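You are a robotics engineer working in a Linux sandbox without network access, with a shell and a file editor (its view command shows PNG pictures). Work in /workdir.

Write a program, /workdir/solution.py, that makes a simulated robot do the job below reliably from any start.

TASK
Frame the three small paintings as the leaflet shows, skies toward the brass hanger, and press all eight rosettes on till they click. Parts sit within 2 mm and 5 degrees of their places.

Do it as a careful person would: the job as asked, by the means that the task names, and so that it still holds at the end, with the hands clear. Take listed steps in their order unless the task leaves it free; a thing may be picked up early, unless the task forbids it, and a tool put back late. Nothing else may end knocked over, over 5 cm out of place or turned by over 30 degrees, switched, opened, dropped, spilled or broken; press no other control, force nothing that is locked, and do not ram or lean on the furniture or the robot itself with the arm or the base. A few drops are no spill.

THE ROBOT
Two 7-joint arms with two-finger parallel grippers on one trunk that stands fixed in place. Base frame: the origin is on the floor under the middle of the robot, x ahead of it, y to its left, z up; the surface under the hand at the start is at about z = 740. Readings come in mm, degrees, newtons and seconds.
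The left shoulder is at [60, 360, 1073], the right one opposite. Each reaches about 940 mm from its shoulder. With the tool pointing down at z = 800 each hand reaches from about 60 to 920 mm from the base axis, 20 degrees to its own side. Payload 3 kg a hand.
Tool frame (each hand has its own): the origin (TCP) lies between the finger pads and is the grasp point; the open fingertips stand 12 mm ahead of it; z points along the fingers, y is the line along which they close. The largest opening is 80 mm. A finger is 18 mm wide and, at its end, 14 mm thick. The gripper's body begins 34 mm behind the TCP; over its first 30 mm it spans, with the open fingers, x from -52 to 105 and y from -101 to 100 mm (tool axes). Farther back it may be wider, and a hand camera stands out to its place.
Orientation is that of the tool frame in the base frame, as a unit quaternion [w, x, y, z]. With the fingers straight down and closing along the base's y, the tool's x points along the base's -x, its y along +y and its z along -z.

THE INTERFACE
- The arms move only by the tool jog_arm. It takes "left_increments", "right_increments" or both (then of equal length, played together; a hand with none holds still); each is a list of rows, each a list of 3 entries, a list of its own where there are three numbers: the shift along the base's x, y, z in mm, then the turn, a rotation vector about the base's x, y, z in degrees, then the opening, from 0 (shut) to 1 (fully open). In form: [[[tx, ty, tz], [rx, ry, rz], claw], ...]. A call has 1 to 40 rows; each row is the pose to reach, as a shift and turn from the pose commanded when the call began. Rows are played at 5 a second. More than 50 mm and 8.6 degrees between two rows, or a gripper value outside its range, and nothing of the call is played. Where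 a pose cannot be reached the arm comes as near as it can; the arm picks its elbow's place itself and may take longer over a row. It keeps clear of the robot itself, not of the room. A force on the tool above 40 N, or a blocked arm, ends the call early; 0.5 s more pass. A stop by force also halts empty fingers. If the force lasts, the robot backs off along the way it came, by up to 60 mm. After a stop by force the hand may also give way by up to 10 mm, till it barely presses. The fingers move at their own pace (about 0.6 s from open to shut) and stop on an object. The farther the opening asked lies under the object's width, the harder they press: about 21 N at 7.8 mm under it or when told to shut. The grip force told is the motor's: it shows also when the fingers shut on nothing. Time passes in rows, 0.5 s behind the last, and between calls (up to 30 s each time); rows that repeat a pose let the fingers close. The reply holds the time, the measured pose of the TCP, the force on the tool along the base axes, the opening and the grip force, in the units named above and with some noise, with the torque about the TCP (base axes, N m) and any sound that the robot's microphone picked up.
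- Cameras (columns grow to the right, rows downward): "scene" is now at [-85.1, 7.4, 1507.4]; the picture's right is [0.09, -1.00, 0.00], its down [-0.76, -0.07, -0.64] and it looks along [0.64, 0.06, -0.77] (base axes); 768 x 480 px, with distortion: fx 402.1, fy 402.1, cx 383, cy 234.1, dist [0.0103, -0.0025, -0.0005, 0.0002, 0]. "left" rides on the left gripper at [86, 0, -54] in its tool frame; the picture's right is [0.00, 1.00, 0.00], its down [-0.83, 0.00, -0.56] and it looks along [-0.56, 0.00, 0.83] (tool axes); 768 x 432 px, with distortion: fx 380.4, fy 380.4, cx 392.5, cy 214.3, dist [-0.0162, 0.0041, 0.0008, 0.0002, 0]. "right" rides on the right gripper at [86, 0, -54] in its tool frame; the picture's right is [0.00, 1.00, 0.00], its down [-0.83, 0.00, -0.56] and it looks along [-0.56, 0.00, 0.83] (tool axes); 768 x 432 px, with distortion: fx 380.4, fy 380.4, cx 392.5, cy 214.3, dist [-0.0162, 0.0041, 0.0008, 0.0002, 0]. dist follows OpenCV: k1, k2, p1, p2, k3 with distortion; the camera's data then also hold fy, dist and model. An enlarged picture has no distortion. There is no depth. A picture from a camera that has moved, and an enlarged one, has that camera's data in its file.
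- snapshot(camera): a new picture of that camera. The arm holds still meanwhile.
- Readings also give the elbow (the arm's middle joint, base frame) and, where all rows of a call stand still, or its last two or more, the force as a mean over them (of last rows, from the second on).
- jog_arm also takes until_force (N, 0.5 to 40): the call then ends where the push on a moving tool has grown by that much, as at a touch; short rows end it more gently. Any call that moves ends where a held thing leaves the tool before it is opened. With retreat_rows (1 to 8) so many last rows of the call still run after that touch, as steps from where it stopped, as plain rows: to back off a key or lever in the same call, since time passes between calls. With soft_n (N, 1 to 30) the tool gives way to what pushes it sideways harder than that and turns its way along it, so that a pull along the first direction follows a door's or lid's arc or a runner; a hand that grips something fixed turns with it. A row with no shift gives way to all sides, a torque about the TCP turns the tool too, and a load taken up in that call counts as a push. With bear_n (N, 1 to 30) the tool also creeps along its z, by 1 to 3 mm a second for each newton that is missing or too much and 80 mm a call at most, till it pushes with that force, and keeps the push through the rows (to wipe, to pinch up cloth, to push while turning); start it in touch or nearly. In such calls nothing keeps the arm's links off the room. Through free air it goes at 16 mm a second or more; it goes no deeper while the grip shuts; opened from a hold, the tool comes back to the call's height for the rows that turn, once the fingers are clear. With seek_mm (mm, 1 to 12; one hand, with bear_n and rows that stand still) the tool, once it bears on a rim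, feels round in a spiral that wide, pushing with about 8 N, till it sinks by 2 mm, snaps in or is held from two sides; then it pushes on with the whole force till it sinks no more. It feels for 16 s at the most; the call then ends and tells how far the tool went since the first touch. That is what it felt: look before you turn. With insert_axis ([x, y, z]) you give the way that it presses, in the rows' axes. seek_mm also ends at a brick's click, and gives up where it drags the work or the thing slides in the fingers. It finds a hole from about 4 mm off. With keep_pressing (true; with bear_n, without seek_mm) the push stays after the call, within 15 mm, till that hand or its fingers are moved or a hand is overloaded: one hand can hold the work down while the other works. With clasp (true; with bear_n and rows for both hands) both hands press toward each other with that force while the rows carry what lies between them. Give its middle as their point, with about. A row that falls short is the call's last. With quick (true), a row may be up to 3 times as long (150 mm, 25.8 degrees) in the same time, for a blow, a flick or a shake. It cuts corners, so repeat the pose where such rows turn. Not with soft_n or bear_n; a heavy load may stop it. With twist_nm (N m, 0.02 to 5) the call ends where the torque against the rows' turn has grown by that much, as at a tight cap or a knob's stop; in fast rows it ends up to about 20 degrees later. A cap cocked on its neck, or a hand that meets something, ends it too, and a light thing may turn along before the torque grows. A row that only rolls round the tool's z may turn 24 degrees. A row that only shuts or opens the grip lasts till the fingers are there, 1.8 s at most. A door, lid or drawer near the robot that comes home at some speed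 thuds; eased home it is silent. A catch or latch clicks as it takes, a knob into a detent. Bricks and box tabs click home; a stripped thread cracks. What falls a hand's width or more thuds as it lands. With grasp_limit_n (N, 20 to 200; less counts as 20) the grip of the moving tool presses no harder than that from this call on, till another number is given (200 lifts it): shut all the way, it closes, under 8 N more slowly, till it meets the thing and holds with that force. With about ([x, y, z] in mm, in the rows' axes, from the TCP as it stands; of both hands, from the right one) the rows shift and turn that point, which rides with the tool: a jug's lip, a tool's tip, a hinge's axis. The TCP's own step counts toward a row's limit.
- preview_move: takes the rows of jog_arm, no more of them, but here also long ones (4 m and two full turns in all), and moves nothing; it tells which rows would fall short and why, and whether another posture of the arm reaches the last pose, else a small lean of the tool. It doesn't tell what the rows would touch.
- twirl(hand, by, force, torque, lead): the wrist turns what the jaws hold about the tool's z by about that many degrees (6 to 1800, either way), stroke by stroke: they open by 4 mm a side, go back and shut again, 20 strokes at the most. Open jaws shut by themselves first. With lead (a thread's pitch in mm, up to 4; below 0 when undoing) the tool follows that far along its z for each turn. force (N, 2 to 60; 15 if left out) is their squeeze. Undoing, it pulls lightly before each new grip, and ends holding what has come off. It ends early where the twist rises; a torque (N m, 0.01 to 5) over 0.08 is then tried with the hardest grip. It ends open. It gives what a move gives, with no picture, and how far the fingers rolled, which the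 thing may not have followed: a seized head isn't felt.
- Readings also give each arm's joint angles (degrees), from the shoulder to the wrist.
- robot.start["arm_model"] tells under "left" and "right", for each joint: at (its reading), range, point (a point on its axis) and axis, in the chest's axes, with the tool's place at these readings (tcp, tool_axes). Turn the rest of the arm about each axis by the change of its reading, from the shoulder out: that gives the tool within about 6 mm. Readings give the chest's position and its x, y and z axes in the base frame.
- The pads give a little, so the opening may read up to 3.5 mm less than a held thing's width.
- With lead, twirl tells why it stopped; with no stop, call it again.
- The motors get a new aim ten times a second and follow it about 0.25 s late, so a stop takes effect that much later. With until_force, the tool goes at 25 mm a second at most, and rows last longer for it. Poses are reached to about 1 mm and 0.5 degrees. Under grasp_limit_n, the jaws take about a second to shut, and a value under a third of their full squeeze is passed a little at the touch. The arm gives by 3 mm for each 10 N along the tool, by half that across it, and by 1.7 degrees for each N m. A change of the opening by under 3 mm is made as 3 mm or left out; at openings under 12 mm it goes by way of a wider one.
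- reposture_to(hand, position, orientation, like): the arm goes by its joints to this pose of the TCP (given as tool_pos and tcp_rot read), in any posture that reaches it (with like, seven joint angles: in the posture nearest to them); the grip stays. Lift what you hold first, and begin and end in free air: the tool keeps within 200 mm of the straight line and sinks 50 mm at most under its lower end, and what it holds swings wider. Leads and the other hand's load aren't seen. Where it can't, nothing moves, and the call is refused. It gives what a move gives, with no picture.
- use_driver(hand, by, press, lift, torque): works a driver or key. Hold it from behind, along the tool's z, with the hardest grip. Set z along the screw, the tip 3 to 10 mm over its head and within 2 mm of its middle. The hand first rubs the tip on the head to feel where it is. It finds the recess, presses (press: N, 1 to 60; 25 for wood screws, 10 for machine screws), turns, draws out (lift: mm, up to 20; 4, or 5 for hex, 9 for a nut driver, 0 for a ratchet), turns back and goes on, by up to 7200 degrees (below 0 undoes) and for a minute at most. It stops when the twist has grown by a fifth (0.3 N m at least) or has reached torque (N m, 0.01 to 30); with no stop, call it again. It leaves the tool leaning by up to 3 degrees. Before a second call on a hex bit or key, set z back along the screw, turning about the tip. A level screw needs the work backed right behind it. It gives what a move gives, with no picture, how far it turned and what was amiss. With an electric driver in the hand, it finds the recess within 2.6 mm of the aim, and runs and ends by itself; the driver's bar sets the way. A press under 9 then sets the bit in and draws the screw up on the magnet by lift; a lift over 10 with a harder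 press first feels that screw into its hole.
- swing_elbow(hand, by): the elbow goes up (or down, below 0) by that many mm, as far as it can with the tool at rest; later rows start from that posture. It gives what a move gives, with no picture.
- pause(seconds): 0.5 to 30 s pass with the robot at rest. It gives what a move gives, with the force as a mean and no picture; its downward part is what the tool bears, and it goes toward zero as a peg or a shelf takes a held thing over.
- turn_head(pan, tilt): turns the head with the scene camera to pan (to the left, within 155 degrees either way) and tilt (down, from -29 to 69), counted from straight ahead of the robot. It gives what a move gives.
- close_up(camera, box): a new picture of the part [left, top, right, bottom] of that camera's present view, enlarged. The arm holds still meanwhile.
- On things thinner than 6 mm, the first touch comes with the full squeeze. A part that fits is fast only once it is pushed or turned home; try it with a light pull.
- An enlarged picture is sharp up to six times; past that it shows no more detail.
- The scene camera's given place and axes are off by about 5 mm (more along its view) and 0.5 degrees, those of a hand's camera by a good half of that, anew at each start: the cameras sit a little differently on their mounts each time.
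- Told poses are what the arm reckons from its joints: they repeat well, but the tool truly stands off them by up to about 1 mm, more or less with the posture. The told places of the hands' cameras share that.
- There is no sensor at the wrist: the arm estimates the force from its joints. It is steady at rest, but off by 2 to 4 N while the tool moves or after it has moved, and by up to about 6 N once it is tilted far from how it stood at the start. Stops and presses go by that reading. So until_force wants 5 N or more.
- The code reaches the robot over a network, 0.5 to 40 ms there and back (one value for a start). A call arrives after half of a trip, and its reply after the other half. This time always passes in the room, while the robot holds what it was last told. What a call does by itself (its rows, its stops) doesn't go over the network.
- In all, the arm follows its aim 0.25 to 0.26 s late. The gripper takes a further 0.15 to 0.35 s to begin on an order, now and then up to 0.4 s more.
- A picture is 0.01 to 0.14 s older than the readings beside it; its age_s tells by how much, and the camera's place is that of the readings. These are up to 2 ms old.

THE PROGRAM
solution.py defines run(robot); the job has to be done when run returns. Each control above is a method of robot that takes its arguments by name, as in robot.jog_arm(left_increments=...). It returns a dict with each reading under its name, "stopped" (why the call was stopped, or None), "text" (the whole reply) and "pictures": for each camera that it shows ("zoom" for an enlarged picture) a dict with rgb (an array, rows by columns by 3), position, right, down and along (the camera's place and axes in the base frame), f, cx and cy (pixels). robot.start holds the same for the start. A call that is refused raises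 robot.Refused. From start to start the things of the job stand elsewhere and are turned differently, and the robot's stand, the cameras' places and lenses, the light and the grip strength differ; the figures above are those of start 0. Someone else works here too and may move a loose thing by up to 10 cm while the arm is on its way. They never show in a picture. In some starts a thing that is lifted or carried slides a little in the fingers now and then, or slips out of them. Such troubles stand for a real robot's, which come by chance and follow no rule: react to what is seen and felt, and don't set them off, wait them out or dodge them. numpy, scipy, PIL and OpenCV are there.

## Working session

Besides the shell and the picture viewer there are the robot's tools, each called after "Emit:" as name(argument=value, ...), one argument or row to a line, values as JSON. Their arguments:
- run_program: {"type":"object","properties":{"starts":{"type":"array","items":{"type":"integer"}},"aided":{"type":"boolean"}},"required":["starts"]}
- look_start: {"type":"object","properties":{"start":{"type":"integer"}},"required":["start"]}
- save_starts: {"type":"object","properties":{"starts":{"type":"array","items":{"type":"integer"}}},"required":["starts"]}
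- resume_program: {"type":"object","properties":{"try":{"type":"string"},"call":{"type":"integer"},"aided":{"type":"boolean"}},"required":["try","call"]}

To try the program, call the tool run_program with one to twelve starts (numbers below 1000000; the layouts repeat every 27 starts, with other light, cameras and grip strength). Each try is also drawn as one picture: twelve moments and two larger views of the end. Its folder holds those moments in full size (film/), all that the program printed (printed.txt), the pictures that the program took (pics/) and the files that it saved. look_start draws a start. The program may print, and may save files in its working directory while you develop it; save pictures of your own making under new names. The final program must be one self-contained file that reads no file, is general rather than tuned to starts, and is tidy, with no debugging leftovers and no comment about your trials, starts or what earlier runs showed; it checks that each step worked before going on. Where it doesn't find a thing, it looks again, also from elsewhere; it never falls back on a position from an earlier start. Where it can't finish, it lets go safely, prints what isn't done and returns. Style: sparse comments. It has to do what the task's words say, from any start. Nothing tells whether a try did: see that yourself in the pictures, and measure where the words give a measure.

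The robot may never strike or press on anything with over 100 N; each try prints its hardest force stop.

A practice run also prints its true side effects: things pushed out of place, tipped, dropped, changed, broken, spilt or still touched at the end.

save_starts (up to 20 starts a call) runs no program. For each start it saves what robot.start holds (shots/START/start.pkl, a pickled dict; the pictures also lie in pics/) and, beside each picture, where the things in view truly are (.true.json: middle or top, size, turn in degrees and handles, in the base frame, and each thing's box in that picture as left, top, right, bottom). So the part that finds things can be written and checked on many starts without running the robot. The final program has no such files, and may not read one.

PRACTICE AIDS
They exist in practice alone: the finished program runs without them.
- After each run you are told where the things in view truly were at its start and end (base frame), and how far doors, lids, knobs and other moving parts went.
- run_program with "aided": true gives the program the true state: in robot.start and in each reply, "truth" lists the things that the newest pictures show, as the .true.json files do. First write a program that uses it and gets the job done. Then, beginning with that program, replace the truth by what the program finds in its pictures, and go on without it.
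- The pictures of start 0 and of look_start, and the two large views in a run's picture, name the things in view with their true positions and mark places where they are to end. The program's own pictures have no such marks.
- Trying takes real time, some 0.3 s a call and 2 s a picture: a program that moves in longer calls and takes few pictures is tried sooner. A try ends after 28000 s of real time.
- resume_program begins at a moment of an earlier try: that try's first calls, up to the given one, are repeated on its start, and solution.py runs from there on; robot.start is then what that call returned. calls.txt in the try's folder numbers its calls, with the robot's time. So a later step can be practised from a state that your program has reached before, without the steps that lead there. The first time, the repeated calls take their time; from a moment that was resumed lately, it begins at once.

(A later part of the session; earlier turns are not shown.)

```bash
cd /workdir; cat src/d_job.py
```

```text
# ---------------------------------------------------------------- the robot

class Setback(Exception):
    """A step did not work."""


class Arm:
    def __init__(self, robot, hand):
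        self.robot, self.hand = robot, hand
        self.error = SAME
        self.held = None
        self.rest_joints = None
        self.clicked = False
        self.read(robot.start)
        self.opening = min(80, self.width)

    def read(self, reply):
        w, x, y, z = reply[self.hand + "_tcp_rot"]
        self.pose = frame(reply[self.hand + "_tool_pos"], Rotation.from_quat([x, y, z, w]).as_rotvec(degrees=True))
        self.aim = self.pose
        self.width = reply[self.hand + "_gripper_width"]
        self.joints = np.array(reply[self.hand + "_joint angles"])
        self.clicked |= any(sound in reply["text"] for sound in ("snap", "click"))

    def play(self, poses, **options):
        """Go through the poses, one a row; tells whether a touch ended the move."""
        for first in range(0, len(poses), 26):
            batch = poses[first:first + 26]
            rows = [[(pose - self.aim)[:3, 3].tolist(), turn_of(pose @ inv(self.aim)).tolist(), self.opening / 80]
                    for pose in batch]
            reply = self.robot.jog_arm(**{self.hand + "_increments": rows}, **options)
            self.read(reply)
            if self.held and self.width < self.held.shape.size[1] - 5:
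                raise Setback(f"the {self.held.shape.name} slipped out of the fingers")
            if reply["stopped"] and options:
                return True
            distance, angle = gap(self.pose, batch[-1])
            if reply["stopped"] or distance > 10 or angle > 2.5:
                raise Setback(f"the {self.hand} arm did not get there: {reply['stopped']}")
            if options:
                self.aim = batch[-1]
        return False

    def move(self, *goals, step=30, **options):
        poses = [self.pose]
        for goal in goals:
            poses += between(self.hand, poses[-1], goal, step)
        return self.play(poses[1:] + poses[-1:], **options)

    def lift(self, by, **options):
        return self.move(raised(self.pose, by), **options)

    def press(self, *depths):
        """Press down harder and harder until there is a click."""
        for depth in depths:
            if not self.clicked:
                self.play([raised(self.pose, -depth * share) for share in (0.4, 0.6, 0.8, 0.9, 1, 1, 1, 0, 0)],
                          until_force=28)

    def sink(self, goal, top, bottom, sway):
        """Go down to a pose, swaying to all sides between two heights over it so as not to snag."""
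        phases = np.arange(2 * (top - bottom)) * np.pi / 3
        sways = [flat(*sway * np.sin(a) * np.array([np.cos(0.3 * a), np.sin(0.3 * a)]), top - 0.5 * k) @ goal
                 for k, a in enumerate(phases)]
        return (self.move(raised(goal, top), step=3.5, until_force=9) or self.play(sways, until_force=14)
                or self.move(raised(goal, -1), step=2.5, until_force=9))

    def set_jaws(self, opening):
        self.opening = min(80, opening)
        self.play([self.pose] * 3)

    def let_go(self):
        self.held = None
        self.set_jaws(self.width + RELEASE + 1)

    def travel(self, goal, terrain):
        """Go to a pose over the terrain; the way down is the caller's."""
        points = gripper_points(round(max(self.width, 0 if self.held else self.opening)))
        if self.held:
            points = np.vstack([points, apply(self.held.pose, skin(self.held.shape.bulk, 4, 0))])
        self.move(*route(self.hand, self.pose, goal, points, terrain))

    def park(self, terrain):
        goal = flat(350, 650 * SIDE[self.hand], 1000) @ DOWN
        if gap(self.pose, goal)[0] > 20:
            self.lift(max(0, 860 - self.pose[2, 3]))
            self.opening = 80
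            self.travel(goal, terrain)
        if self.rest_joints is None:
            self.rest_joints = self.joints
        elif np.abs(self.joints - self.rest_joints).max() > 12:
            self.read(self.robot.reposture_to(hand=self.hand, position=goal[:3, 3].tolist(),
                                              orientation=[0, 0, 1, 0], like=self.rest_joints.tolist()))

    def look(self):
        self.view = View(self.robot.snapshot(camera=self.hand)["pictures"][self.hand], self.error)
        return self.view

    def look_closely(self, point, zoom):
        """An enlarged picture about a point, after look() at the same pose."""
        half = np.divide(self.view.size, 2 * zoom)
        middle = np.clip(self.view.project(point), half, self.view.size - half)
        reply = self.robot.close_up(camera=self.hand, box=[*(middle - half).tolist(), *(middle + half).tolist()])
        return View(reply["pictures"]["zoom"], self.error)

    def fingers(self):
        return [Thing(make_fingers(self.width), self.pose)]

    def load(self):
        return Thing(self.held.shape, self.pose @ self.held.pose)

    def measure_load(self, view, slide=5):
        """Find how the held part sits in the fingers."""
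        kind, load = self.held.shape, self.load()
        if kind is ROSETTE:
            view = self.look_closely(apply(load.pose, (0, 0, 6)), 3)
        pivot = (apply(inv(load.pose), self.pose[:3, 3])[0], 0, kind.size[2] - 4)
        best = None, 0.0
        for spread in ((slide, 2.5, 2, 1.5, 3, 2), (14, 3, 5, 3, 10, 4), (30, 3, 8, 3, 20, 4)):
            spread = (*spread[:5], 19) if kind is ROSETTE else spread
            fit = locate_one(view, load, spread, self.fingers(), pivot)
            best = max(best, fit, key=lambda fit: fit[1])
            if best[1] > 0.6:
                break
        if best[1] < 0.35:
            raise Setback(f"the {kind.name} cannot be made out in the fingers")
        self.held = Thing(kind, inv(self.pose) @ best[0])

    def centre_camera(self):
        """A held part lies midway between the fingers; what the camera shows beside that is its error."""
        middle = apply(self.held.pose, (apply(inv(self.held.pose), (0, 0, 0))[0], 0, self.held.shape.size[2] - 4))
        shift = np.clip(-0.5 * middle[1], -0.7, 0.7)
        self.error = flat(shift) @ self.error
        self.held = self.held._replace(pose=flat(y=shift) @ self.held.pose)


# ---------------------------------------------------------------- the job

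# Heights over the seat: where a part meets the frame, where it may snag, and where it counts as in.
FITS = {LONG_RAIL: (25.5, 8, 2.6), SHORT_RAIL: (18, 13, 2.6), ROSETTE: (7.5, 0, 3.8),
        **dict.fromkeys(PAINTINGS, (3, 0, 1.8))}


class Job:
    def __init__(self, robot):
        self.robot = robot
        self.arms = {hand: Arm(robot, hand) for hand in SIDE}
        self.scene_error = SAME
        self.board = self.leaflet = self.top = None
        self.slots, self.placed, self.loose, self.refined, self.failures = [], [], [], [], []

    # -- what stands where

    def on_board(self, things):
        return [Thing(shape, self.board @ pose) for shape, pose in things]

    def fixtures(self):
        things = [Thing(LEAFLET_BULK, self.leaflet)] if self.leaflet is not None else []
        if self.board is not None:
            things += self.on_board([Thing(BOARD, SAME), Thing(CLEATS, SAME), *self.placed])
        return things

    def terrain(self, without=None):
        return Terrain(self.fixtures() + [part for part in self.loose if part is not without])

    def open_slots(self):
        return [slot for slot in self.slots if not any(slot is done for done in self.placed)]

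    def scene_picture(self, points):
        wide = View(self.robot.start["pictures"]["scene"], self.scene_error)
        pixels = np.clip(wide.project(points), 0, np.subtract(wide.size, 1))
        reply = self.robot.close_up(camera="scene", box=[*pixels.min(0).tolist(), *pixels.max(0).tolist()])
        return reply["pictures"]["zoom"]

    def table_picture(self):
        return stitch([self.scene_picture(corners(box((255, 1035), span, (TABLE, TABLE + 18))))
                       for span in ((70, 770), (-640, 110))])

    def park(self):
        for arm in self.arms.values():
            arm.park(self.terrain())

    def survey(self):
        """Find the loose parts; those that a hand's camera measured keep their finer poses."""
        self.park()
        self.top = TopView(View(self.table_picture(), self.scene_error))
        self.top.blank(self.fixtures(), 2)
        kinds = [slot.shape for slot in self.open_slots()]
        self.loose = [next((known for known in self.refined if same_place(known, part)), part)
                      for part in find_parts(self.top, {kind: kinds.count(kind) for kind in FITS})]

    # -- getting ready

    def find_board(self):
        view = View(self.table_picture())
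        fits = [locate_one(view, Thing(BOARD, pose), (14, 14, 15, 0.5, 0.5, 6))
                for pose, _ in TopView(view).matches((130, 255), [PINE], range(-42, 43, 6), 4)]
        pose, support = max(fits, key=lambda fit: fit[1], default=(None, 0))
        if support < 0.5:
            raise Setback("the backing board was not found")
        self.board = level(pose)
        return view, pose

    def find_leaflet(self):
        reach = apply(self.board, corners(box((120, 420), 310, (0, 270))))
        view = View(self.scene_picture(reach), self.scene_error)
        fits = [locate_one(view, Thing(LEAFLET, self.board @ flat(x, y)), (35, 45, 3, 0.5, 1, 9))
                for x in (160, 215) for y in (-70, 0, 70)]
        pose, support = max(fits, key=lambda fit: fit[1])
        if support < 0.45:
            raise Setback("the leaflet was not found")
        self.leaflet = level(pose)
        return read_leaflet(view, pose)

    def calibrate_hand(self, arm):
        """Look at the board from three sides to learn how the hand's camera is mounted."""
        sightings, terrain = [], self.terrain()
        above = flat(*self.board[:2, 3], TABLE + 160) @ DOWN
        toward = 15 * inward(arm.hand, above)
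        for turn in (75, 0, -75):
            pose = above @ flat(yaw=-wrist_twist(arm.hand, above)[1] - turn * SIDE[arm.hand]) @ flat(50)
            while strain(arm.hand, pose) > 2.5:
                pose = frame(toward) @ pose
            arm.opening = 80
            arm.travel(pose, terrain)
            view = arm.look()
            seen, support = locate_one(view, Thing(BOARD, self.board), (25, 25, 14, 0.6, 0.6, 2), arm.fingers())
            if support > 0.6:
                sightings.append((view, seen))
        arm.park(terrain)
        if len(sightings) < 2:
            raise Setback(f"the {arm.hand} camera did not find the board")
        board, arm.error, _ = calibrate(sightings, self.board, (30, 30, 3), (2.5, 2.5, 5, 0.3, 0.3, 0.3))
        return board

    def prepare(self):
        self.park()
        sighting = self.find_board()
        self.find_leaflet()
        self.board = level(np.mean([self.calibrate_hand(arm) for arm in self.arms.values()], axis=0))
        _, self.scene_error, _ = calibrate([sighting], self.board, (0.01,) * 3, (4, 4, 9, 0.5, 0.5, 0.5))
        self.slots = [Thing(kind, flat(0, y, 6)) for kind, y in zip(self.find_leaflet(), (75, 0, -75))]
        self.slots += [Thing(LONG_RAIL, flat(x, 0, 9, 90)) for x in (50, -50)]
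        self.slots += [Thing(SHORT_RAIL, flat(0, y, 9)) for _, y in PINS[::2]]
        self.slots += [Thing(ROSETTE, flat(x, y, 27)) for x, y in PINS]

    # -- choosing the next move

    def in_the_way(self, slot, part):
        return slot.shape in (LONG_RAIL, SHORT_RAIL) and overlap(slot, part, 16 if part.shape is ROSETTE else 6)

    def dislike(self, hand, pose):
        """Extra cost of a grasp that failed before or that needs a long turn of the wrist."""
        turn = abs(sum(wrist_twist(hand, pose)) - sum(wrist_twist(hand, self.arms[hand].pose)))
        return turn / 400 + 1.5 * sum(np.all(np.less(gap(pose, other), 9)) for other in self.failures)

    def free_spots(self, kind, terrain):
        """Clear places on the table, with costs that are low where both hands reach well."""
        frame_parts = self.on_board(slot for slot in self.slots if slot.shape in (LONG_RAIL, SHORT_RAIL))
        sole = skin(kind.bulk, 10, 0)
        spots = []
        for x, y, yaw in itertools.product(range(355, 790, 25), range(-425, 520, 25), range(0, kind.period, 45)):
            pose = flat(x, y, TABLE, yaw)
            far = sum(max(0, norm((x, y) - shoulder(hand)[:2]) - 720) for hand in SIDE)
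            spots.append((far / 25 + norm((x, y) - self.board[:2, 3]) / 300, Thing(kind, pose)))
        clear = []
        for cost, spot in sorted(spots, key=lambda entry: entry[0]):
            extra = next((extra for extra, room in ((0, 32), (2, 21)) if terrain.clearance(spot.pose, sole, room) > -1), None)
            if extra is not None and not any(overlap(spot, other, 30) for other in frame_parts):
                clear.append((cost + extra, spot))
                if len(clear) == 60:
                    break
        return clear

    def plan_aside(self, part, hands=SIDE):
        terrain = self.terrain(part)
        ways = grasps(part, terrain, hands, self.dislike)
        plan = best_plan(part, ways, self.free_spots(part.shape, terrain), terrain)._replace(slot=None)
        if plan.cost > 14:
            plan = min(plan, plan_drag(part, terrain, hands, self.dislike), key=lambda plan: plan.cost)
        return plan

    def plan_fit(self, part, slots, hands=SIDE):
        terrain = self.terrain(part)
        options = [(cost, slot, seat) for cost, slot in slots for seat in self.on_board([slot])
                   if slot.shape is part.shape
                   and not any(self.in_the_way(seat, other) for other in self.loose if other is not part)]
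        plan = best_plan(part, grasps(part, terrain, hands, self.dislike),
                         [(cost, seat) for cost, _, seat in options], terrain)
        return plan._replace(slot=next((slot for _, slot, seat in options if seat is plan.slot), None))

    def choose(self):
        """The next part to move: out of the frame's way, into its slot, or to where it is easier to take."""
        kind = self.open_slots()[0].shape
        kinds = PAINTINGS if kind in PAINTINGS else (kind,)
        slots = [slot for slot in self.open_slots() if slot.shape in kinds]
        seats = self.on_board(slots)
        parts = [part for part in self.loose if part.shape in kinds]
        if not parts:
            raise Setback(f"no {kind.name} was found")
        obstacles = [part for part in self.loose
                     if part.shape not in kinds and any(self.in_the_way(seat, part) for seat in seats)]
        if not obstacles:
            bare = Terrain(self.fixtures())
            least = [min(cost + best_goal(hand, grip, seat, bare)[0] for hand in SIDE for cost, grip in grips(kind))
                     for seat in seats]
            middle = np.mean([part.pose[1, 3] for part in parts])
            costs = [-abs(seat.pose[1, 3] - middle) / 400 - easiest for seat, easiest in zip(seats, least)]
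            plan = min((self.plan_fit(part, list(zip(costs, slots))) for part in parts), key=lambda p: p.cost)
            if plan.cost < 5:
                return plan
        plan = min(map(self.plan_aside, obstacles or parts), key=lambda p: p.cost)
        if plan.cost == np.inf:
            raise Setback(f"the {plan.part.shape.name} cannot be gripped")
        return plan

    # -- handling

    def inspect(self, arm, part):
        """Measure a part and its neighbours with the hand's camera."""
        view, found = arm.look(), None
        for other in [other for other in self.loose if overlap(part, other, 45)]:
            blockers = arm.fingers() + [thing for thing in self.loose if thing is not other]
            spread = (13, 13, 0.3, 0.2, 0.2, 19 if other.shape is ROSETTE else 5)
            pose, support = locate_one(view, other, spread, blockers)
            if support > 0.5:
                measured = Thing(other.shape, level(pose, eye=view.eye))
                self.loose = [measured if thing is other else thing for thing in self.loose]
                self.refined.insert(0, measured)
                found = measured if other is part else found
        if found is None:
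            raise Setback(f"the {part.shape.name} is not where it was")
        return found

    def approach(self, arm, plan):
        """Bring the open fingers over a part, and plan anew with what the hand's camera shows."""
        arm.opening = 80
        arm.travel(plan.grasp.pose @ flat(z=-70), self.terrain())
        part, hands = self.inspect(arm, plan.part), [arm.hand]
        plan = self.plan_fit(part, [(0, plan.slot)], hands) if plan.slot else self.plan_aside(part, hands)
        if plan.cost == np.inf:
            raise Setback(f"the {part.shape.name} needs another grip")
        arm.opening = min(80, max(plan.grasp.opening, 28))
        arm.travel(raised(plan.grasp.pose, 20), self.terrain())
        arm.move(raised(plan.grasp.pose, 20), until_force=8)
        view = arm.look()
        spread = (8, 8, 0.3, 0.2, 0.2, 19 if part.shape is ROSETTE else 3)
        pose, support = locate_one(view, part, spread, arm.fingers())
        shift = (level(pose, eye=view.eye) - part.pose)[:3, 3]
        if support < 0.45 or norm(shift) > 5:
            raise Setback(f"the {part.shape.name} is not where it was")
        return plan._replace(grasp=plan.grasp._replace(pose=frame(shift) @ plan.grasp.pose))

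    def forget(self, part):
        self.loose = [other for other in self.loose if other is not part]
        self.refined = [other for other in self.refined if not same_place(other, part)]

    def drag(self, arm, plan):
        arm.set_jaws(0)
        arm.move(raised(plan.grasp.pose, 7), until_force=7)
        arm.move(raised(plan.grasp.pose, -5), step=2, until_force=6)
        pressing = raised(arm.pose, -2.5)
        arm.move(pressing, plan.goal @ inv(plan.part.pose) @ pressing, step=5, until_force=18)
        arm.lift(20)
        self.refined = [other for other in self.refined if not same_place(other, plan.part)]

    def pick(self, arm, plan):
        kind, grasp = plan.part.shape, plan.grasp
        if arm.move(raised(grasp.pose, 16), grasp.pose, step=4, until_force=7):
            raise Setback(f"the fingers met something beside the {kind.name}")
        arm.set_jaws(0)
        if not -3.5 < arm.width - kind.size[1] < 1.5:
            arm.set_jaws(grasp.opening)
            raise Setback(f"the fingers missed the {kind.name}")
        self.forget(plan.part)
        arm.held = Thing(kind, inv(grasp.grip))
        arm.lift(12, step=6)
        try:
            arm.measure_load(arm.look(), kind.size[0] / 2.5)
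            if gap(arm.held.pose, inv(grasp.grip))[0] > 8 + kind.size[0] / 40:
                raise Setback(f"the {kind.name} lies askew in the fingers")
        except Setback:
            arm.move(grasp.pose, until_force=6)
            arm.let_go()
            raise
        arm.centre_camera()

    def set_aside(self, arm, goal):
        terrain = self.terrain()
        tool = goal @ inv(arm.held.pose)
        arm.travel(raised(tool, 12), terrain)
        arm.move(raised(tool, -1), until_force=6)
        self.loose.append(Thing(arm.held.shape, goal))
        arm.let_go()

    def measure_board(self, arm, view):
        blockers = arm.fingers() + ([arm.load()] if arm.held else [])
        group = [Thing(BOARD, SAME), *self.placed]
        pose, support = locate(view, group, self.board, (4, 4, 1.2, 0.3, 0.3, 1), blockers)
        if support < 0.5:
            wider = locate(view, group, self.board, (10, 10, 6, 2, 2, 3), blockers)
            pose, support = wider if wider[1] > support + 0.1 else (pose, support)
        if support < 0.35:
            raise Setback("the frame cannot be made out")
        self.board = level(pose) if pose[2, 3] < TABLE + 3 else pose
        return pose

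    def sight(self, arm, twin):
        """The seat of the held part as the hand's camera sees it, and how the part's rim lies against it."""
        view = arm.look()
        arm.measure_load(view)
        kind, load = arm.load()
        seat = self.measure_board(arm, view) @ twin
        if kind is ROSETTE:
            seat = seat @ flat(yaw=yaw_of(inv(seat) @ load))
        rim = corners(box(0.38 * kind.size[0], kind.size[1] / 2, 0))
        return seat, apply(inv(seat) @ load, rim) - rim

    def line_up(self, arm, twin, height):
        """Bring the held part to a height right over its seat, by sight."""
        seat = self.board @ twin
        arm.travel(raised(seat, height) @ inv(arm.held.pose), self.terrain())
        for _ in range(4):
            if arm.move(raised(seat, height) @ inv(arm.held.pose), until_force=8):
                arm.lift(10)
            seat, miss = self.sight(arm, twin)
            if norm(miss[:, :2], axis=1).max() < 1 and np.ptp(miss[:, 2]) < 2:
                break
        return seat

    def lower(self, arm, twin):
        """Set the held part on its seat; tells whether it went in."""
        entry, top, allowed = FITS[arm.held.shape]
        seat = self.line_up(arm, twin, entry + 6)
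        arm.move(raised(seat, entry + 3) @ inv(arm.held.pose), until_force=8)
        for sway in (1.5, 2.5):
            arm.sink(seat @ inv(arm.held.pose), top, allowed - 1, sway)
            seen, miss = self.sight(arm, twin)
            if miss[:, 2].max() < allowed:
                return True
            top = miss[:, 2].max() + 1.5
            seat = seen @ level(inv(seen) @ arm.load().pose, 0)
            arm.move(raised(seat, top) @ inv(arm.held.pose), step=3)
        arm.lift(entry + 6 - top, step=6)
        return False

    def fit(self, arm, slot, goal):
        kind, twin = slot.shape, inv(self.board) @ goal
        arm.clicked = False
        if not any(self.lower(arm, twin) for _ in range(3)):
            raise Setback(f"the {kind.name} does not go in")
        if kind is ROSETTE:
            arm.press(15)
        crown = apply(arm.load().pose, (0, 0, kind.size[2]))
        arm.let_go()
        self.placed.append(slot)
        if kind is ROSETTE and not arm.clicked:
            tool = frame(crown - apply(arm.pose, (0, 0, 12))) @ arm.pose
            arm.lift(20)
            arm.set_jaws(0)
            arm.move(raised(tool, 6), raised(tool, -3), step=3, until_force=8)
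            arm.press(13, 17, 21)
        arm.lift(60)
        self.check(arm, slot, twin)

    def check(self, arm, slot, twin):
        arm.set_jaws(80)
        view = arm.look()
        board = self.measure_board(arm, view)
        others = self.on_board(done for done in self.placed if done is not slot)
        spread = (3, 3, 4, 2, 2, 19 if slot.shape is ROSETTE else 2)
        return locate_one(view, Thing(slot.shape, board @ twin), spread, arm.fingers() + others)

    def step(self):
        self.survey()
        plan = self.choose()
        arm = self.arms[plan.grasp.hand]
        self.failures.append(plan.grasp.pose)
        plan = self.approach(arm, plan)
        if plan.grasp.grip is None:
            return self.drag(arm, plan)
        self.failures[-1] = plan.grasp.pose
        self.pick(arm, plan)
        self.failures.pop()
        if plan.slot:
            self.fit(arm, plan.slot, plan.goal)
        else:
            self.set_aside(arm, plan.goal)

    def recover(self):
        for arm in self.arms.values():
            if arm.held and arm.width > arm.held.shape.size[1] - 5:
                terrain = self.terrain()
                spots = self.free_spots(arm.held.shape, terrain)
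                grasp = Grasp(0, arm.hand, None, None, inv(arm.held.pose))
                self.set_aside(arm, best_plan(None, [grasp], spots, terrain).goal)
            arm.held = None

    def work(self):
        self.prepare()
        setbacks = 0
        for _ in range(70):
            if not self.open_slots() or setbacks > 8:
                break
            try:
                self.step()
            except Setback as trouble:
                self.note(trouble)
                setbacks += 1
                self.recover()
        self.park()

    def note(self, trouble):
        print("Trying again:", trouble)


def same_place(a, b):
    turn = 0 if a.shape is ROSETTE else wrap(yaw_of(a.pose) - yaw_of(b.pose), a.shape.period)
    return a.shape is b.shape and norm((a.pose - b.pose)[:2, 3]) < 12 and abs(turn) < 4


def run(robot):
    Job(robot).work()
```

```bash
cd /workdir; cat src/z_debug.py; cat build.sh exp.sh dev/lg.sh dev/m.py; ls -d */ ; ls tries 2>/dev/null | tail -20
```

```text
# ======== debug ========
import time, traceback, sys, os, pickle
np.set_printoptions(precision=2, suppress=True, linewidth=220)
LOG = open('log.txt', 'w')
DBG = dict(truth=[], n=0, pic=0, img=0)
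def log(*a):
    print(*a, file=LOG, flush=True)
def p6(T): return np.r_[T[:3, 3], turn_of(T)]
def true_near(name, pos):
    c = [t for t in DBG['truth'] if name.split()[0] in t['name']]
    if not c: return ''
    t = min(c, key=lambda t: norm(np.array(t['centre'][:2]) - pos[:2]))
    return 'truth %s yaw %s tilt %s z %s' % (t['centre'], t['yaw'], t['tilt'], t['foot_top_z'])
class Spy:
    def __init__(s, robot): s.r = robot; s.start = robot.start; s.Refused = robot.Refused
    def __getattr__(s, name):
        def call(**kw):
            DBG['n'] += 1
            r = getattr(s.r, name)(**kw)
            if r.get('truth'):
                DBG['truth'] = r['truth']
                pickle.dump((DBG['n'], r['truth']), TRUTHLOG); TRUTHLOG.flush()
            extra = [l[:230] for l in r['text'].split('\n') if not l.startswith(('left', 'right', 'chest', 'head', 'time', 'stop'))]
            if name in ('snapshot', 'close_up'):
                DBG['last_pic'] = DBG['n']
                return r
            h = kw.get('hand') or ('left' if 'left_increments' in kw else 'right')
            opts = {k: v for k, v in kw.items() if not k.endswith('increments') and name == 'jog_arm'}
            rows = kw.get(h + '_increments', [[0, 0, 0]])
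            log('  #%d %s %s n%d' % (DBG['n'], name[:4], h[0], len(rows)), np.array(rows[-1][0]), opts or '', '->', r[h + '_tool_pos'], 'w', r[h + '_gripper_width'], 'F', r[h + '_force'], 't', r['time'], r['stopped'] or '', *extra)
            return r
        return call
_locate = locate
def locate(view, group, pose, spread, blockers=()):
    out, q = _locate(view, group, pose, spread, blockers)
    caller = [f.name for f in traceback.extract_stack()[-4:-1] if f.name not in ('locate_one', '<listcomp>')][-1]
    if caller not in ('find_parts',):
        name = getattr(group[0].shape, 'name', 'board' if group[0].shape is BOARD else 'leaflet')
        at = out @ group[0].pose
        DBG['img'] += 1
        log('    fit%d %s %s q %.2f d' % (DBG['img'], caller, name, q), p6(inv(pose) @ out), 'at', np.r_[at[:3, 3], yaw_of(at)], true_near(name, at[:3, 3]) if caller in ('inspect', 'check', 'approach') else '')
        if name != 'leaflet':
            im = np.ascontiguousarray((np.clip(view.rgb / 255, 0, 1) ** .75 * 255).astype('u1')[:, :, ::-1])
            P, D = visible_edges(view, group, out, blockers)
            for u, v in view.project(P, out): im[int(round(v)), int(round(u))] = (0, 255, 0)
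            cv2.imwrite('fit%03d.jpg' % DBG['img'], im, [1, 88])
            pickle.dump(dict(call=DBG['last_pic'], told=view.told, cam=view.pose, lens=view.lens, name=name, pose=pose, spread=spread, out=out), FITLOG); FITLOG.flush()
    return out, q
FITLOG = open('fits.pkl', 'wb'); TRUTHLOG = open('truth.pkl', 'wb')
def spy(cls, name, show=None):
    f = getattr(cls, name)
    def g(s, *a, **k):
        t0 = time.time(); r = f(s, *a, **k)
        if show: log(name, show(s, r, *a), '(%.1fs)' % (time.time() - t0))
        return r
    setattr(cls, name, g)
def show_plan(s, p, *a):
    return '%s at %s -> %s cost %.1f %s tool %s open %.0f grip %s' % (p.part.shape.name, np.r_[p.part.pose[:2, 3], yaw_of(p.part.pose)], 'slot %s' % p.slot.pose[:2, 3] if p.slot else 'ASIDE %s' % p.goal[:2, 3], p.cost, p.grasp.hand, np.r_[p.grasp.pose[:3, 3], yaw_of(p.grasp.pose)], p.grasp.opening, 'DRAG %s' % turn_of(p.grasp.pose @ DOWN) if p.grasp.grip is None else np.r_[p.grasp.grip[0, 3], p.grasp.grip[2, 3], 180 - lean_of(p.grasp.grip)])
spy(Job, 'choose', show_plan); spy(Job, 'approach', show_plan)
spy(Job, 'survey', lambda s, r: '%d loose of %d' % (len(s.loose), len(s.open_slots())))
spy(Job, 'prepare', lambda s, r: (p6(s.board), p6(inv(s.board) @ s.leaflet), [k.shape.name for k in s.slots[:3]], [p6(a.error) for a in s.arms.values()]))
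spy(Arm, 'measure_load', lambda s, r, *a: 'tool in part %s' % p6(inv(s.held.pose) @ DOWN))
spy(Job, 'sight', lambda s, r, arm, *a: '%s xy %.2f top %.2f' % (p6(inv(r[0]) @ arm.load().pose), norm(r[1][:, :2], axis=1).max(), r[1][:, 2].max()))
Job.note = lambda s, t: (log('SETBACK', t), print(DBG['n'], t))
_run = run
def run(robot):
    t0 = time.time()
    try: _run(Spy(robot))
    except Exception: log(traceback.format_exc()); print('EXC', traceback.format_exc()[-200:])
    log('END %.0fs calls %d' % (time.time() - t0, DBG['n']))
#!/bin/sh
cd /workdir
if [ "$1" = final ]; then cat src/[a-y]_*.py > solution.py; else cat src/[a-z]_*.py > solution.py; fi
python3 -m py_compile solution.py && wc -l solution.py
#!/bin/sh
cd /workdir
cat src/[a-y]_*.py src/z_debug.py "$1" > solution.py
cat >> solution.py <<'F'

def run(robot):
    try: experiment(Spy(robot))
    except Exception: log(traceback.format_exc()); print('EXC', traceback.format_exc()[-300:])
F
python3 -m py_compile solution.py
#!/bin/sh
# usage: lg.sh run from to   (call numbers)
awk -v a=$2 -v b=$3 '{ if (match($0,/^  #[0-9]+/)) n=substr($0,4,RLENGTH-3)+0; if (n>=a && n<=b) print }' /workdir/runs/$1/log.txt | sed -e "s/right joints allow.*\]//; s/{'until_force': \([0-9]*\)}/U\1/; s/stopped in row.*as was asked.*/TOUCH/; s/  */ /g" | cut -c1-${4:-200}
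import sys,cv2,numpy as np,glob
run=sorted(glob.glob(f'/workdir/runs/{sys.argv[1]}*'),key=len)[0]; cols=int(sys.argv[2]); I=[]
for i in sys.argv[3:]:
    f=f'{run}/fit{int(i[1:]):03d}.jpg' if i[0]=='f' else sorted(glob.glob(f'{run}/pics/{int(i):03d}_*.png'))[0]
    im=cv2.imread(f)
    if i[0]!='f': im=((im/255.)**.75*255).astype('u1')
    if im.shape[1]>768: im=cv2.resize(im,None,fx=768/im.shape[1],fy=768/im.shape[1],interpolation=cv2.INTER_AREA)
    cv2.putText(im,i,(5,25),0,.8,(0,255,255),2); I.append(im)
h=max(i.shape[0] for i in I); I=[cv2.copyMakeBorder(i,0,h-i.shape[0],0,768-i.shape[1],0) for i in I]
while len(I)%cols: I.append(I[0]*0)
cv2.imwrite('/workdir/tmp/a.png',np.vstack([np.hstack(I[j:j+cols]) for j in range(0,len(I),cols)]))
__pycache__/
dev/
exp/
pics/
runs/
shots/
src/
start0/
tmp/
```

```bash
cd /workdir; sed -i 's/arm.opening = min(80, max(plan.grasp.opening, 28))/arm.opening = min(80, plan.grasp.opening or 40)/' src/d_job.py; ./build.sh
```

```text
1347 solution.py
```

Emit:
run_program(
  starts=[0,3,8,13,22,4,5,6],
  aided=true,
)

```text
start 0: the program ran to its end; ended at 902 s after 600 calls; force stops 0; side effects: none; picture: runs/016_start0/film.png
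truly, at the start (base frame, mm): small hill painting middle [400.0, -10.0, 744.0], turned 111.0 degrees; small field painting middle [898.0, -295.0, 744.0], turned 149.0 degrees; small moor painting middle [529.0, -134.0, 744.0], turned -52.0 degrees; long frame rail middle [434.0, 275.0, 749.0], turned 95.0 degrees; long frame rail middle [600.0, 318.0, 749.0], turned -86.0 degrees; short frame rail middle [741.0, 214.0, 749.0], turned -1.0 degrees; short frame rail middle [749.0, 274.0, 749.0], turned 10.0 degrees; short frame rail middle [941.0, 262.0, 749.0], turned -4.0 degrees; short frame rail middle [720.0, 406.0, 749.0], turned 88.0 degrees; brass rosette middle [723.0, -267.0, 747.0], turned 98.0 degrees; brass rosette middle [414.0, -230.0, 747.0], turned -108.0 degrees; brass rosette middle [671.0, -331.0, 747.0], turned -93.0 degrees; brass rosette middle [558.0, -403.0, 747.0], turned -114.0 degrees; brass rosette middle [762.0, -197.0, 747.0], turned -132.0 degrees; brass rosette middle [669.0, -382.0, 747.0], turned -174.0 degrees; brass rosette middle [519.0, -287.0, 747.0], turned 67.0 degrees
truly, at the end (base frame, mm): small hill painting middle [659.0, 105.0, 750.0], turned -90.0 degrees; small field painting middle [659.0, 29.0, 750.0], turned -90.0 degrees; small moor painting middle [659.0, -46.0, 750.0], turned -90.0 degrees; long frame rail middle [709.0, 30.0, 758.0], turned 90.0 degrees; long frame rail middle [610.0, 30.0, 758.0], turned -90.0 degrees; short frame rail middle [659.0, -83.0, 758.0], turned 0.0 degrees; short frame rail middle [659.0, -8.0, 758.0], turned 0.0 degrees; short frame rail middle [659.0, 142.0, 758.0], turned 0.0 degrees; short frame rail middle [659.0, 67.0, 758.0], turned -180.0 degrees; brass rosette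 middle [610.0, -83.0, 774.0], turned 127.0 degrees; brass rosette middle [709.0, 142.0, 774.0], turned -56.0 degrees; brass rosette middle [709.0, 67.0, 774.0], turned -49.0 degrees; brass rosette middle [610.0, -8.0, 774.0], turned -126.0 degrees; brass rosette middle [710.0, -8.0, 774.0], turned -164.0 degrees; brass rosette middle [609.0, 142.0, 774.0], turned -142.0 degrees; brass rosette middle [710.0, -83.0, 774.0], turned 55.0 degrees

start 3: the program ran to its end; ended at 976 s after 661 calls; force stops 0; side effects: none; picture: runs/016_start3/film.png
truly, at the start (base frame, mm): small hill painting middle [506.0, 102.0, 744.0], turned 31.0 degrees; small field painting middle [469.0, -96.0, 744.0], turned 72.0 degrees; small moor painting middle [688.0, -286.0, 744.0], turned -138.0 degrees; long frame rail middle [556.0, 395.0, 749.0], turned -91.0 degrees; long frame rail middle [492.0, 448.0, 749.0], turned -83.0 degrees; short frame rail middle [767.0, 262.0, 749.0], turned 19.0 degrees; short frame rail middle [710.0, 357.0, 749.0], turned 0.0 degrees; short frame rail middle [744.0, 401.0, 749.0], turned -4.0 degrees; short frame rail middle [758.0, 527.0, 749.0], turned -75.0 degrees; brass rosette middle [570.0, -242.0, 747.0], turned 158.0 degrees; brass rosette middle [729.0, -181.0, 747.0], turned 63.0 degrees; brass rosette middle [874.0, -314.0, 747.0], turned -162.0 degrees; brass rosette middle [902.0, -231.0, 747.0], turned 169.0 degrees; brass rosette middle [812.0, 148.0, 747.0], turned -173.0 degrees; brass rosette middle [547.0, -129.0, 747.0], turned 146.0 degrees; brass rosette middle [640.0, -141.0, 747.0], turned 40.0 degrees
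truly, at the end (base frame, mm): small hill painting middle [660.0, 156.0, 750.0], turned -90.0 degrees; small field painting middle [660.0, 80.0, 750.0], turned -90.0 degrees; small moor painting middle [660.0, 6.0, 750.0], turned -90.0 degrees; long frame rail middle [709.0, 80.0, 758.0], turned -90.0 degrees; long frame rail middle [609.0, 80.0, 758.0], turned -90.0 degrees; short frame rail middle [659.0, 43.0, 758.0], turned 0.0 degrees; short frame rail middle [659.0, 118.0, 758.0], turned 0.0 degrees; short frame rail middle [659.0, 193.0, 758.0], turned 0.0 degrees; short frame rail middle [660.0, -32.0, 758.0], turned 0.0 degrees; brass rosette middle [610.0, -32.0, 774.0], turned 163.0 degrees; brass rosette middle [610.0, 43.0, 774.0], turned 72.0 degrees; brass rosette middle [710.0, 43.0, 774.0], turned -162.0 degrees; brass rosette middle [710.0, -32.0, 774.0], turned 160.0 degrees; brass rosette middle [710.0, 118.0, 774.0], turned 162.0 degrees; brass rosette middle [610.0, 193.0, 774.0], turned 162.0 degrees; brass rosette middle [610.0, 118.0, 774.0], turned 73.0 degrees
209 the long rail lies askew in the fingers
272 the short rail is not where it was

start 8: the program ran to its end; ended at 931 s after 625 calls; force stops 0; side effects: none; picture: runs/016_start8/film.png
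truly, at the start (base frame, mm): small hill painting middle [629.0, -309.0, 744.0], turned -89.0 degrees; small field painting middle [407.0, -276.0, 744.0], turned 85.0 degrees; small moor painting middle [436.0, 28.0, 744.0], turned 82.0 degrees; long frame rail middle [469.0, 340.0, 749.0], turned 42.0 degrees; long frame rail middle [620.0, 341.0, 749.0], turned -93.0 degrees; short frame rail middle [745.0, 201.0, 749.0], turned 8.0 degrees; short frame rail middle [761.0, 344.0, 749.0], turned 178.0 degrees; short frame rail middle [491.0, 149.0, 749.0], turned 7.0 degrees; short frame rail middle [758.0, 433.0, 749.0], turned 5.0 degrees; brass rosette middle [800.0, -31.0, 747.0], turned -49.0 degrees; brass rosette middle [532.0, -155.0, 747.0], turned -87.0 degrees; brass rosette middle [803.0, -375.0, 747.0], turned -27.0 degrees; brass rosette middle [904.0, -229.0, 747.0], turned -26.0 degrees; brass rosette middle [640.0, -124.0, 747.0], turned 113.0 degrees; brass rosette middle [743.0, -308.0, 747.0], turned -126.0 degrees; brass rosette middle [494.0, -387.0, 747.0], turned 99.0 degrees
truly, at the end (base frame, mm): small hill painting middle [659.0, 106.0, 750.0], turned -90.0 degrees; small field painting middle [660.0, 31.0, 750.0], turned -90.0 degrees; small moor painting middle [659.0, -45.0, 750.0], turned -90.0 degrees; long frame rail middle [709.0, 30.0, 758.0], turned -90.0 degrees; long frame rail middle [609.0, 30.0, 758.0], turned -90.0 degrees; short frame rail middle [660.0, 68.0, 758.0], turned 0.0 degrees; short frame rail middle [660.0, -82.0, 758.0], turned -180.0 degrees; short frame rail middle [659.0, 143.0, 758.0], turned 0.0 degrees; short frame rail middle [660.0, -7.0, 758.0], turned 0.0 degrees; brass rosette middle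 [710.0, 68.0, 774.0], turned -56.0 degrees; brass rosette middle [610.0, 143.0, 774.0], turned -109.0 degrees; brass rosette middle [610.0, -82.0, 774.0], turned -18.0 degrees; brass rosette middle [710.0, -82.0, 774.0], turned -87.0 degrees; brass rosette middle [710.0, 143.0, 774.0], turned 53.0 degrees; brass rosette middle [610.0, 68.0, 774.0], turned -110.0 degrees; brass rosette middle [710.0, -7.0, 774.0], turned 127.0 degrees
294 the short rail is not where it was

start 13: the program ran to its end; ended at 944 s after 622 calls; force stops 0; side effects: none; picture: runs/016_start13/film.png
truly, at the start (base frame, mm): small hill painting middle [681.0, -244.0, 744.0], turned 90.0 degrees; small field painting middle [543.0, -458.0, 744.0], turned -45.0 degrees; small moor painting middle [448.0, -84.0, 744.0], turned -67.0 degrees; long frame rail middle [445.0, 287.0, 749.0], turned 80.0 degrees; long frame rail middle [797.0, 460.0, 749.0], turned -162.0 degrees; short frame rail middle [522.0, 83.0, 749.0], turned -95.0 degrees; short frame rail middle [838.0, 299.0, 749.0], turned 2.0 degrees; short frame rail middle [778.0, 362.0, 749.0], turned -2.0 degrees; short frame rail middle [549.0, 293.0, 749.0], turned 66.0 degrees; brass rosette middle [640.0, -386.0, 747.0], turned 142.0 degrees; brass rosette middle [701.0, -343.0, 747.0], turned 1.0 degrees; brass rosette middle [755.0, -341.0, 747.0], turned 153.0 degrees; brass rosette middle [739.0, -176.0, 747.0], turned 12.0 degrees; brass rosette middle [845.0, -306.0, 747.0], turned -27.0 degrees; brass rosette middle [542.0, -35.0, 747.0], turned -2.0 degrees; brass rosette middle [908.0, -212.0, 747.0], turned -97.0 degrees
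truly, at the end (base frame, mm): small hill painting middle [660.0, 106.0, 750.0], turned -90.0 degrees; small field painting middle [660.0, 30.0, 750.0], turned -90.0 degrees; small moor painting middle [661.0, -45.0, 750.0], turned -90.0 degrees; long frame rail middle [610.0, 30.0, 758.0], turned 90.0 degrees; long frame rail middle [710.0, 30.0, 758.0], turned 90.0 degrees; short frame rail middle [660.0, -7.0, 758.0], turned 0.0 degrees; short frame rail middle [659.0, 143.0, 758.0], turned 0.0 degrees; short frame rail middle [661.0, -82.0, 758.0], turned 0.0 degrees; short frame rail middle [660.0, 68.0, 758.0], turned -180.0 degrees; brass rosette middle [710.0, -7.0, 774.0], turned 158.0 degrees; brass rosette middle [610.0, 68.0, 774.0], turned 37.0 degrees; brass rosette middle [610.0, -82.0, 774.0], turned 164.0 degrees; brass rosette middle [710.0, -82.0, 774.0], turned 19.0 degrees; brass rosette middle [710.0, 68.0, 774.0], turned -53.0 degrees; brass rosette middle [610.0, 143.0, 774.0], turned 18.0 degrees; brass rosette middle [710.0, 143.0, 774.0], turned -122.0 degrees
229 the short rail slipped out of the fingers

start 22: the program ran to its end; ended at 1045 s after 696 calls; force stops 0; side effects: none; picture: runs/016_start22/film.png
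truly, at the start (base frame, mm): small hill painting middle [637.0, -333.0, 744.0], turned 89.0 degrees; small field painting middle [496.0, -169.0, 744.0], turned -13.0 degrees; small moor painting middle [906.0, -322.0, 744.0], turned 163.0 degrees; long frame rail middle [486.0, 292.0, 749.0], turned -94.0 degrees; long frame rail middle [607.0, 394.0, 749.0], turned -78.0 degrees; short frame rail middle [856.0, -31.0, 749.0], turned -95.0 degrees; short frame rail middle [762.0, 249.0, 749.0], turned 41.0 degrees; short frame rail middle [702.0, 455.0, 749.0], turned -101.0 degrees; short frame rail middle [811.0, 534.0, 749.0], turned -112.0 degrees; brass rosette middle [616.0, 97.0, 747.0], turned -74.0 degrees; brass rosette middle [710.0, -276.0, 747.0], turned 82.0 degrees; brass rosette middle [566.0, -32.0, 747.0], turned 88.0 degrees; brass rosette middle [437.0, -275.0, 747.0], turned -149.0 degrees; brass rosette middle [742.0, -367.0, 747.0], turned 42.0 degrees; brass rosette middle [869.0, -213.0, 747.0], turned 14.0 degrees; brass rosette middle [661.0, -161.0, 747.0], turned 4.0 degrees
truly, at the end (base frame, mm): small hill painting middle [710.0, 105.0, 750.0], turned -90.0 degrees; small field painting middle [710.0, 30.0, 750.0], turned -90.0 degrees; small moor painting middle [710.0, -45.0, 750.0], turned -90.0 degrees; long frame rail middle [760.0, 29.0, 758.0], turned -90.0 degrees; long frame rail middle [660.0, 29.0, 758.0], turned -90.0 degrees; short frame rail middle [710.0, -83.0, 758.0], turned -180.0 degrees; short frame rail middle [710.0, 67.0, 758.0], turned -180.0 degrees; short frame rail middle [710.0, -8.0, 758.0], turned 0.0 degrees; short frame rail middle [710.0, 142.0, 758.0], turned 0.0 degrees; brass rosette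 middle [760.0, 142.0, 774.0], turned -17.0 degrees; brass rosette middle [760.0, -83.0, 774.0], turned 53.0 degrees; brass rosette middle [660.0, 142.0, 774.0], turned 124.0 degrees; brass rosette middle [760.0, -8.0, 774.0], turned -160.0 degrees; brass rosette middle [660.0, -8.0, 774.0], turned 55.0 degrees; brass rosette middle [760.0, 67.0, 774.0], turned 37.0 degrees; brass rosette middle [660.0, -83.0, 774.0], turned -57.0 degrees
163 the moor painting does not go in
206 the long rail is not where it was

start 4: the program ran to its end; ended at 495 s after 288 calls; force stops 0; side effects: none; picture: runs/016_start4/film.png
truly, at the start (base frame, mm): small hill painting middle [855.0, -315.0, 744.0], turned 170.0 degrees; small field painting middle [468.0, -70.0, 744.0], turned 52.0 degrees; small moor painting middle [727.0, -463.0, 744.0], turned -122.0 degrees; long frame rail middle [442.0, 258.0, 749.0], turned -95.0 degrees; long frame rail middle [622.0, 369.0, 749.0], turned -85.0 degrees; short frame rail middle [538.0, 373.0, 749.0], turned -108.0 degrees; short frame rail middle [860.0, 523.0, 749.0], turned 10.0 degrees; short frame rail middle [773.0, 301.0, 749.0], turned -4.0 degrees; short frame rail middle [871.0, 411.0, 749.0], turned -10.0 degrees; brass rosette middle [780.0, 91.0, 747.0], turned 171.0 degrees; brass rosette middle [542.0, -218.0, 747.0], turned 176.0 degrees; brass rosette middle [571.0, -257.0, 747.0], turned 23.0 degrees; brass rosette middle [402.0, -287.0, 747.0], turned -29.0 degrees; brass rosette middle [614.0, -279.0, 747.0], turned -55.0 degrees; brass rosette middle [570.0, -145.0, 747.0], turned -143.0 degrees; brass rosette middle [594.0, -373.0, 747.0], turned -135.0 degrees
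truly, at the end (base frame, mm): small hill painting middle [660.0, 104.0, 750.0], turned -90.0 degrees; small field painting middle [660.0, 29.0, 750.0], turned -90.0 degrees; small moor painting middle [660.0, -46.0, 750.0], turned -90.0 degrees; long frame rail middle [610.0, 30.0, 758.0], turned -90.0 degrees; long frame rail middle [710.0, 30.0, 758.0], turned -90.0 degrees; short frame rail middle [546.0, 327.0, 751.0], turned -94.0 degrees; short frame rail middle [860.0, 523.0, 749.0], turned 10.0 degrees; short frame rail middle [660.0, -83.0, 758.0], turned 0.0 degrees; short frame rail middle [871.0, 411.0, 749.0], turned -10.0 degrees; brass rosette middle [780.0, 91.0, 747.0], turned 171.0 degrees; brass rosette middle [542.0, -218.0, 747.0], turned 176.0 degrees; brass rosette middle [571.0, -257.0, 747.0], turned 23.0 degrees; brass rosette middle [402.0, -287.0, 747.0], turned -29.0 degrees; brass rosette middle [614.0, -279.0, 747.0], turned -55.0 degrees; brass rosette middle [570.0, -145.0, 747.0], turned -143.0 degrees; brass rosette middle [594.0, -373.0, 747.0], turned -135.0 degrees
237 the short rail slipped out of the fingers
243 the short rail is not where it was
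250 the short rail is not where it was
256 the short rail is not where it was
262 the short rail is not where it was
268 the short rail is not where it was
274 the short rail is not where it was
280 the short rail is not where it was
286 the short rail is not where it was

start 5: the program ran to its end; ended at 887 s after 613 calls; force stops 0; side effects: none; picture: runs/016_start5/film.png
truly, at the start (base frame, mm): small hill painting middle [636.0, -134.0, 744.0], turned 37.0 degrees; small field painting middle [401.0, -74.0, 744.0], turned 60.0 degrees; small moor painting middle [524.0, 212.0, 744.0], turned -145.0 degrees; long frame rail middle [467.0, 503.0, 749.0], turned 77.0 degrees; long frame rail middle [578.0, 539.0, 749.0], turned -84.0 degrees; short frame rail middle [813.0, 319.0, 749.0], turned -72.0 degrees; short frame rail middle [724.0, 443.0, 749.0], turned -3.0 degrees; short frame rail middle [750.0, 516.0, 749.0], turned 2.0 degrees; short frame rail middle [824.0, 669.0, 749.0], turned -163.0 degrees; brass rosette middle [545.0, -66.0, 747.0], turned -118.0 degrees; brass rosette middle [653.0, -270.0, 747.0], turned 1.0 degrees; brass rosette middle [552.0, -214.0, 747.0], turned 163.0 degrees; brass rosette middle [694.0, -250.0, 747.0], turned 129.0 degrees; brass rosette middle [794.0, 57.0, 747.0], turned -133.0 degrees; brass rosette middle [807.0, -164.0, 747.0], turned -159.0 degrees; brass rosette middle [898.0, -183.0, 747.0], turned -132.0 degrees
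truly, at the end (base frame, mm): small hill painting middle [659.0, 256.0, 750.0], turned -90.0 degrees; small field painting middle [659.0, 180.0, 750.0], turned -90.0 degrees; small moor painting middle [660.0, 106.0, 750.0], turned -90.0 degrees; long frame rail middle [710.0, 181.0, 758.0], turned 90.0 degrees; long frame rail middle [610.0, 181.0, 758.0], turned -90.0 degrees; short frame rail middle [660.0, 293.0, 758.0], turned 0.0 degrees; short frame rail middle [660.0, 143.0, 758.0], turned 0.0 degrees; short frame rail middle [660.0, 68.0, 758.0], turned 0.0 degrees; short frame rail middle [659.0, 218.0, 758.0], turned -180.0 degrees; brass rosette middle [610.0, 293.0, 774.0], turned -90.0 degrees; brass rosette middle [610.0, 68.0, 774.0], turned 38.0 degrees; brass rosette middle [610.0, 143.0, 774.0], turned 180.0 degrees; brass rosette middle [710.0, 143.0, 774.0], turned 164.0 degrees; brass rosette middle [610.0, 218.0, 774.0], turned -127.0 degrees; brass rosette middle [710.0, 68.0, 774.0], turned -164.0 degrees; brass rosette middle [710.0, 218.0, 774.0], turned -125.0 degrees

start 6: the program ran to its end; ended at 873 s after 587 calls; force stops 0; side effects: none; picture: runs/016_start6/film.png
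truly, at the start (base frame, mm): small hill painting middle [441.0, -339.0, 744.0], turned -127.0 degrees; small field painting middle [918.0, -364.0, 744.0], turned 128.0 degrees; small moor painting middle [503.0, -42.0, 744.0], turned 153.0 degrees; long frame rail middle [569.0, 304.0, 749.0], turned -89.0 degrees; long frame rail middle [613.0, 305.0, 749.0], turned -90.0 degrees; short frame rail middle [751.0, 163.0, 749.0], turned 170.0 degrees; short frame rail middle [703.0, 335.0, 749.0], turned 70.0 degrees; short frame rail middle [896.0, 322.0, 749.0], turned -146.0 degrees; short frame rail middle [484.0, 367.0, 749.0], turned -89.0 degrees; brass rosette middle [755.0, -223.0, 747.0], turned 0.0 degrees; brass rosette middle [791.0, -334.0, 747.0], turned -16.0 degrees; brass rosette middle [597.0, -366.0, 747.0], turned -40.0 degrees; brass rosette middle [689.0, -311.0, 747.0], turned -32.0 degrees; brass rosette middle [533.0, -241.0, 747.0], turned 63.0 degrees; brass rosette middle [486.0, -499.0, 747.0], turned 149.0 degrees; brass rosette middle [648.0, -344.0, 747.0], turned -172.0 degrees
truly, at the end (base frame, mm): small hill painting middle [660.0, 56.0, 750.0], turned -90.0 degrees; small field painting middle [660.0, -19.0, 750.0], turned -90.0 degrees; small moor painting middle [660.0, -94.0, 750.0], turned -90.0 degrees; long frame rail middle [710.0, -19.0, 758.0], turned -90.0 degrees; long frame rail middle [610.0, -19.0, 758.0], turned -90.0 degrees; short frame rail middle [660.0, -57.0, 758.0], turned 180.0 degrees; short frame rail middle [660.0, 93.0, 758.0], turned 180.0 degrees; short frame rail middle [660.0, -132.0, 758.0], turned 180.0 degrees; short frame rail middle [660.0, 18.0, 758.0], turned 0.0 degrees; brass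 rosette middle [610.0, 93.0, 774.0], turned 36.0 degrees; brass rosette middle [610.0, -57.0, 774.0], turned 18.0 degrees; brass rosette middle [710.0, 93.0, 774.0], turned -19.0 degrees; brass rosette middle [710.0, -132.0, 774.0], turned -19.0 degrees; brass rosette middle [710.0, -57.0, 774.0], turned 52.0 degrees; brass rosette middle [710.0, 18.0, 774.0], turned 161.0 degrees; brass rosette middle [610.0, 18.0, 774.0], turned -160.0 degrees
```

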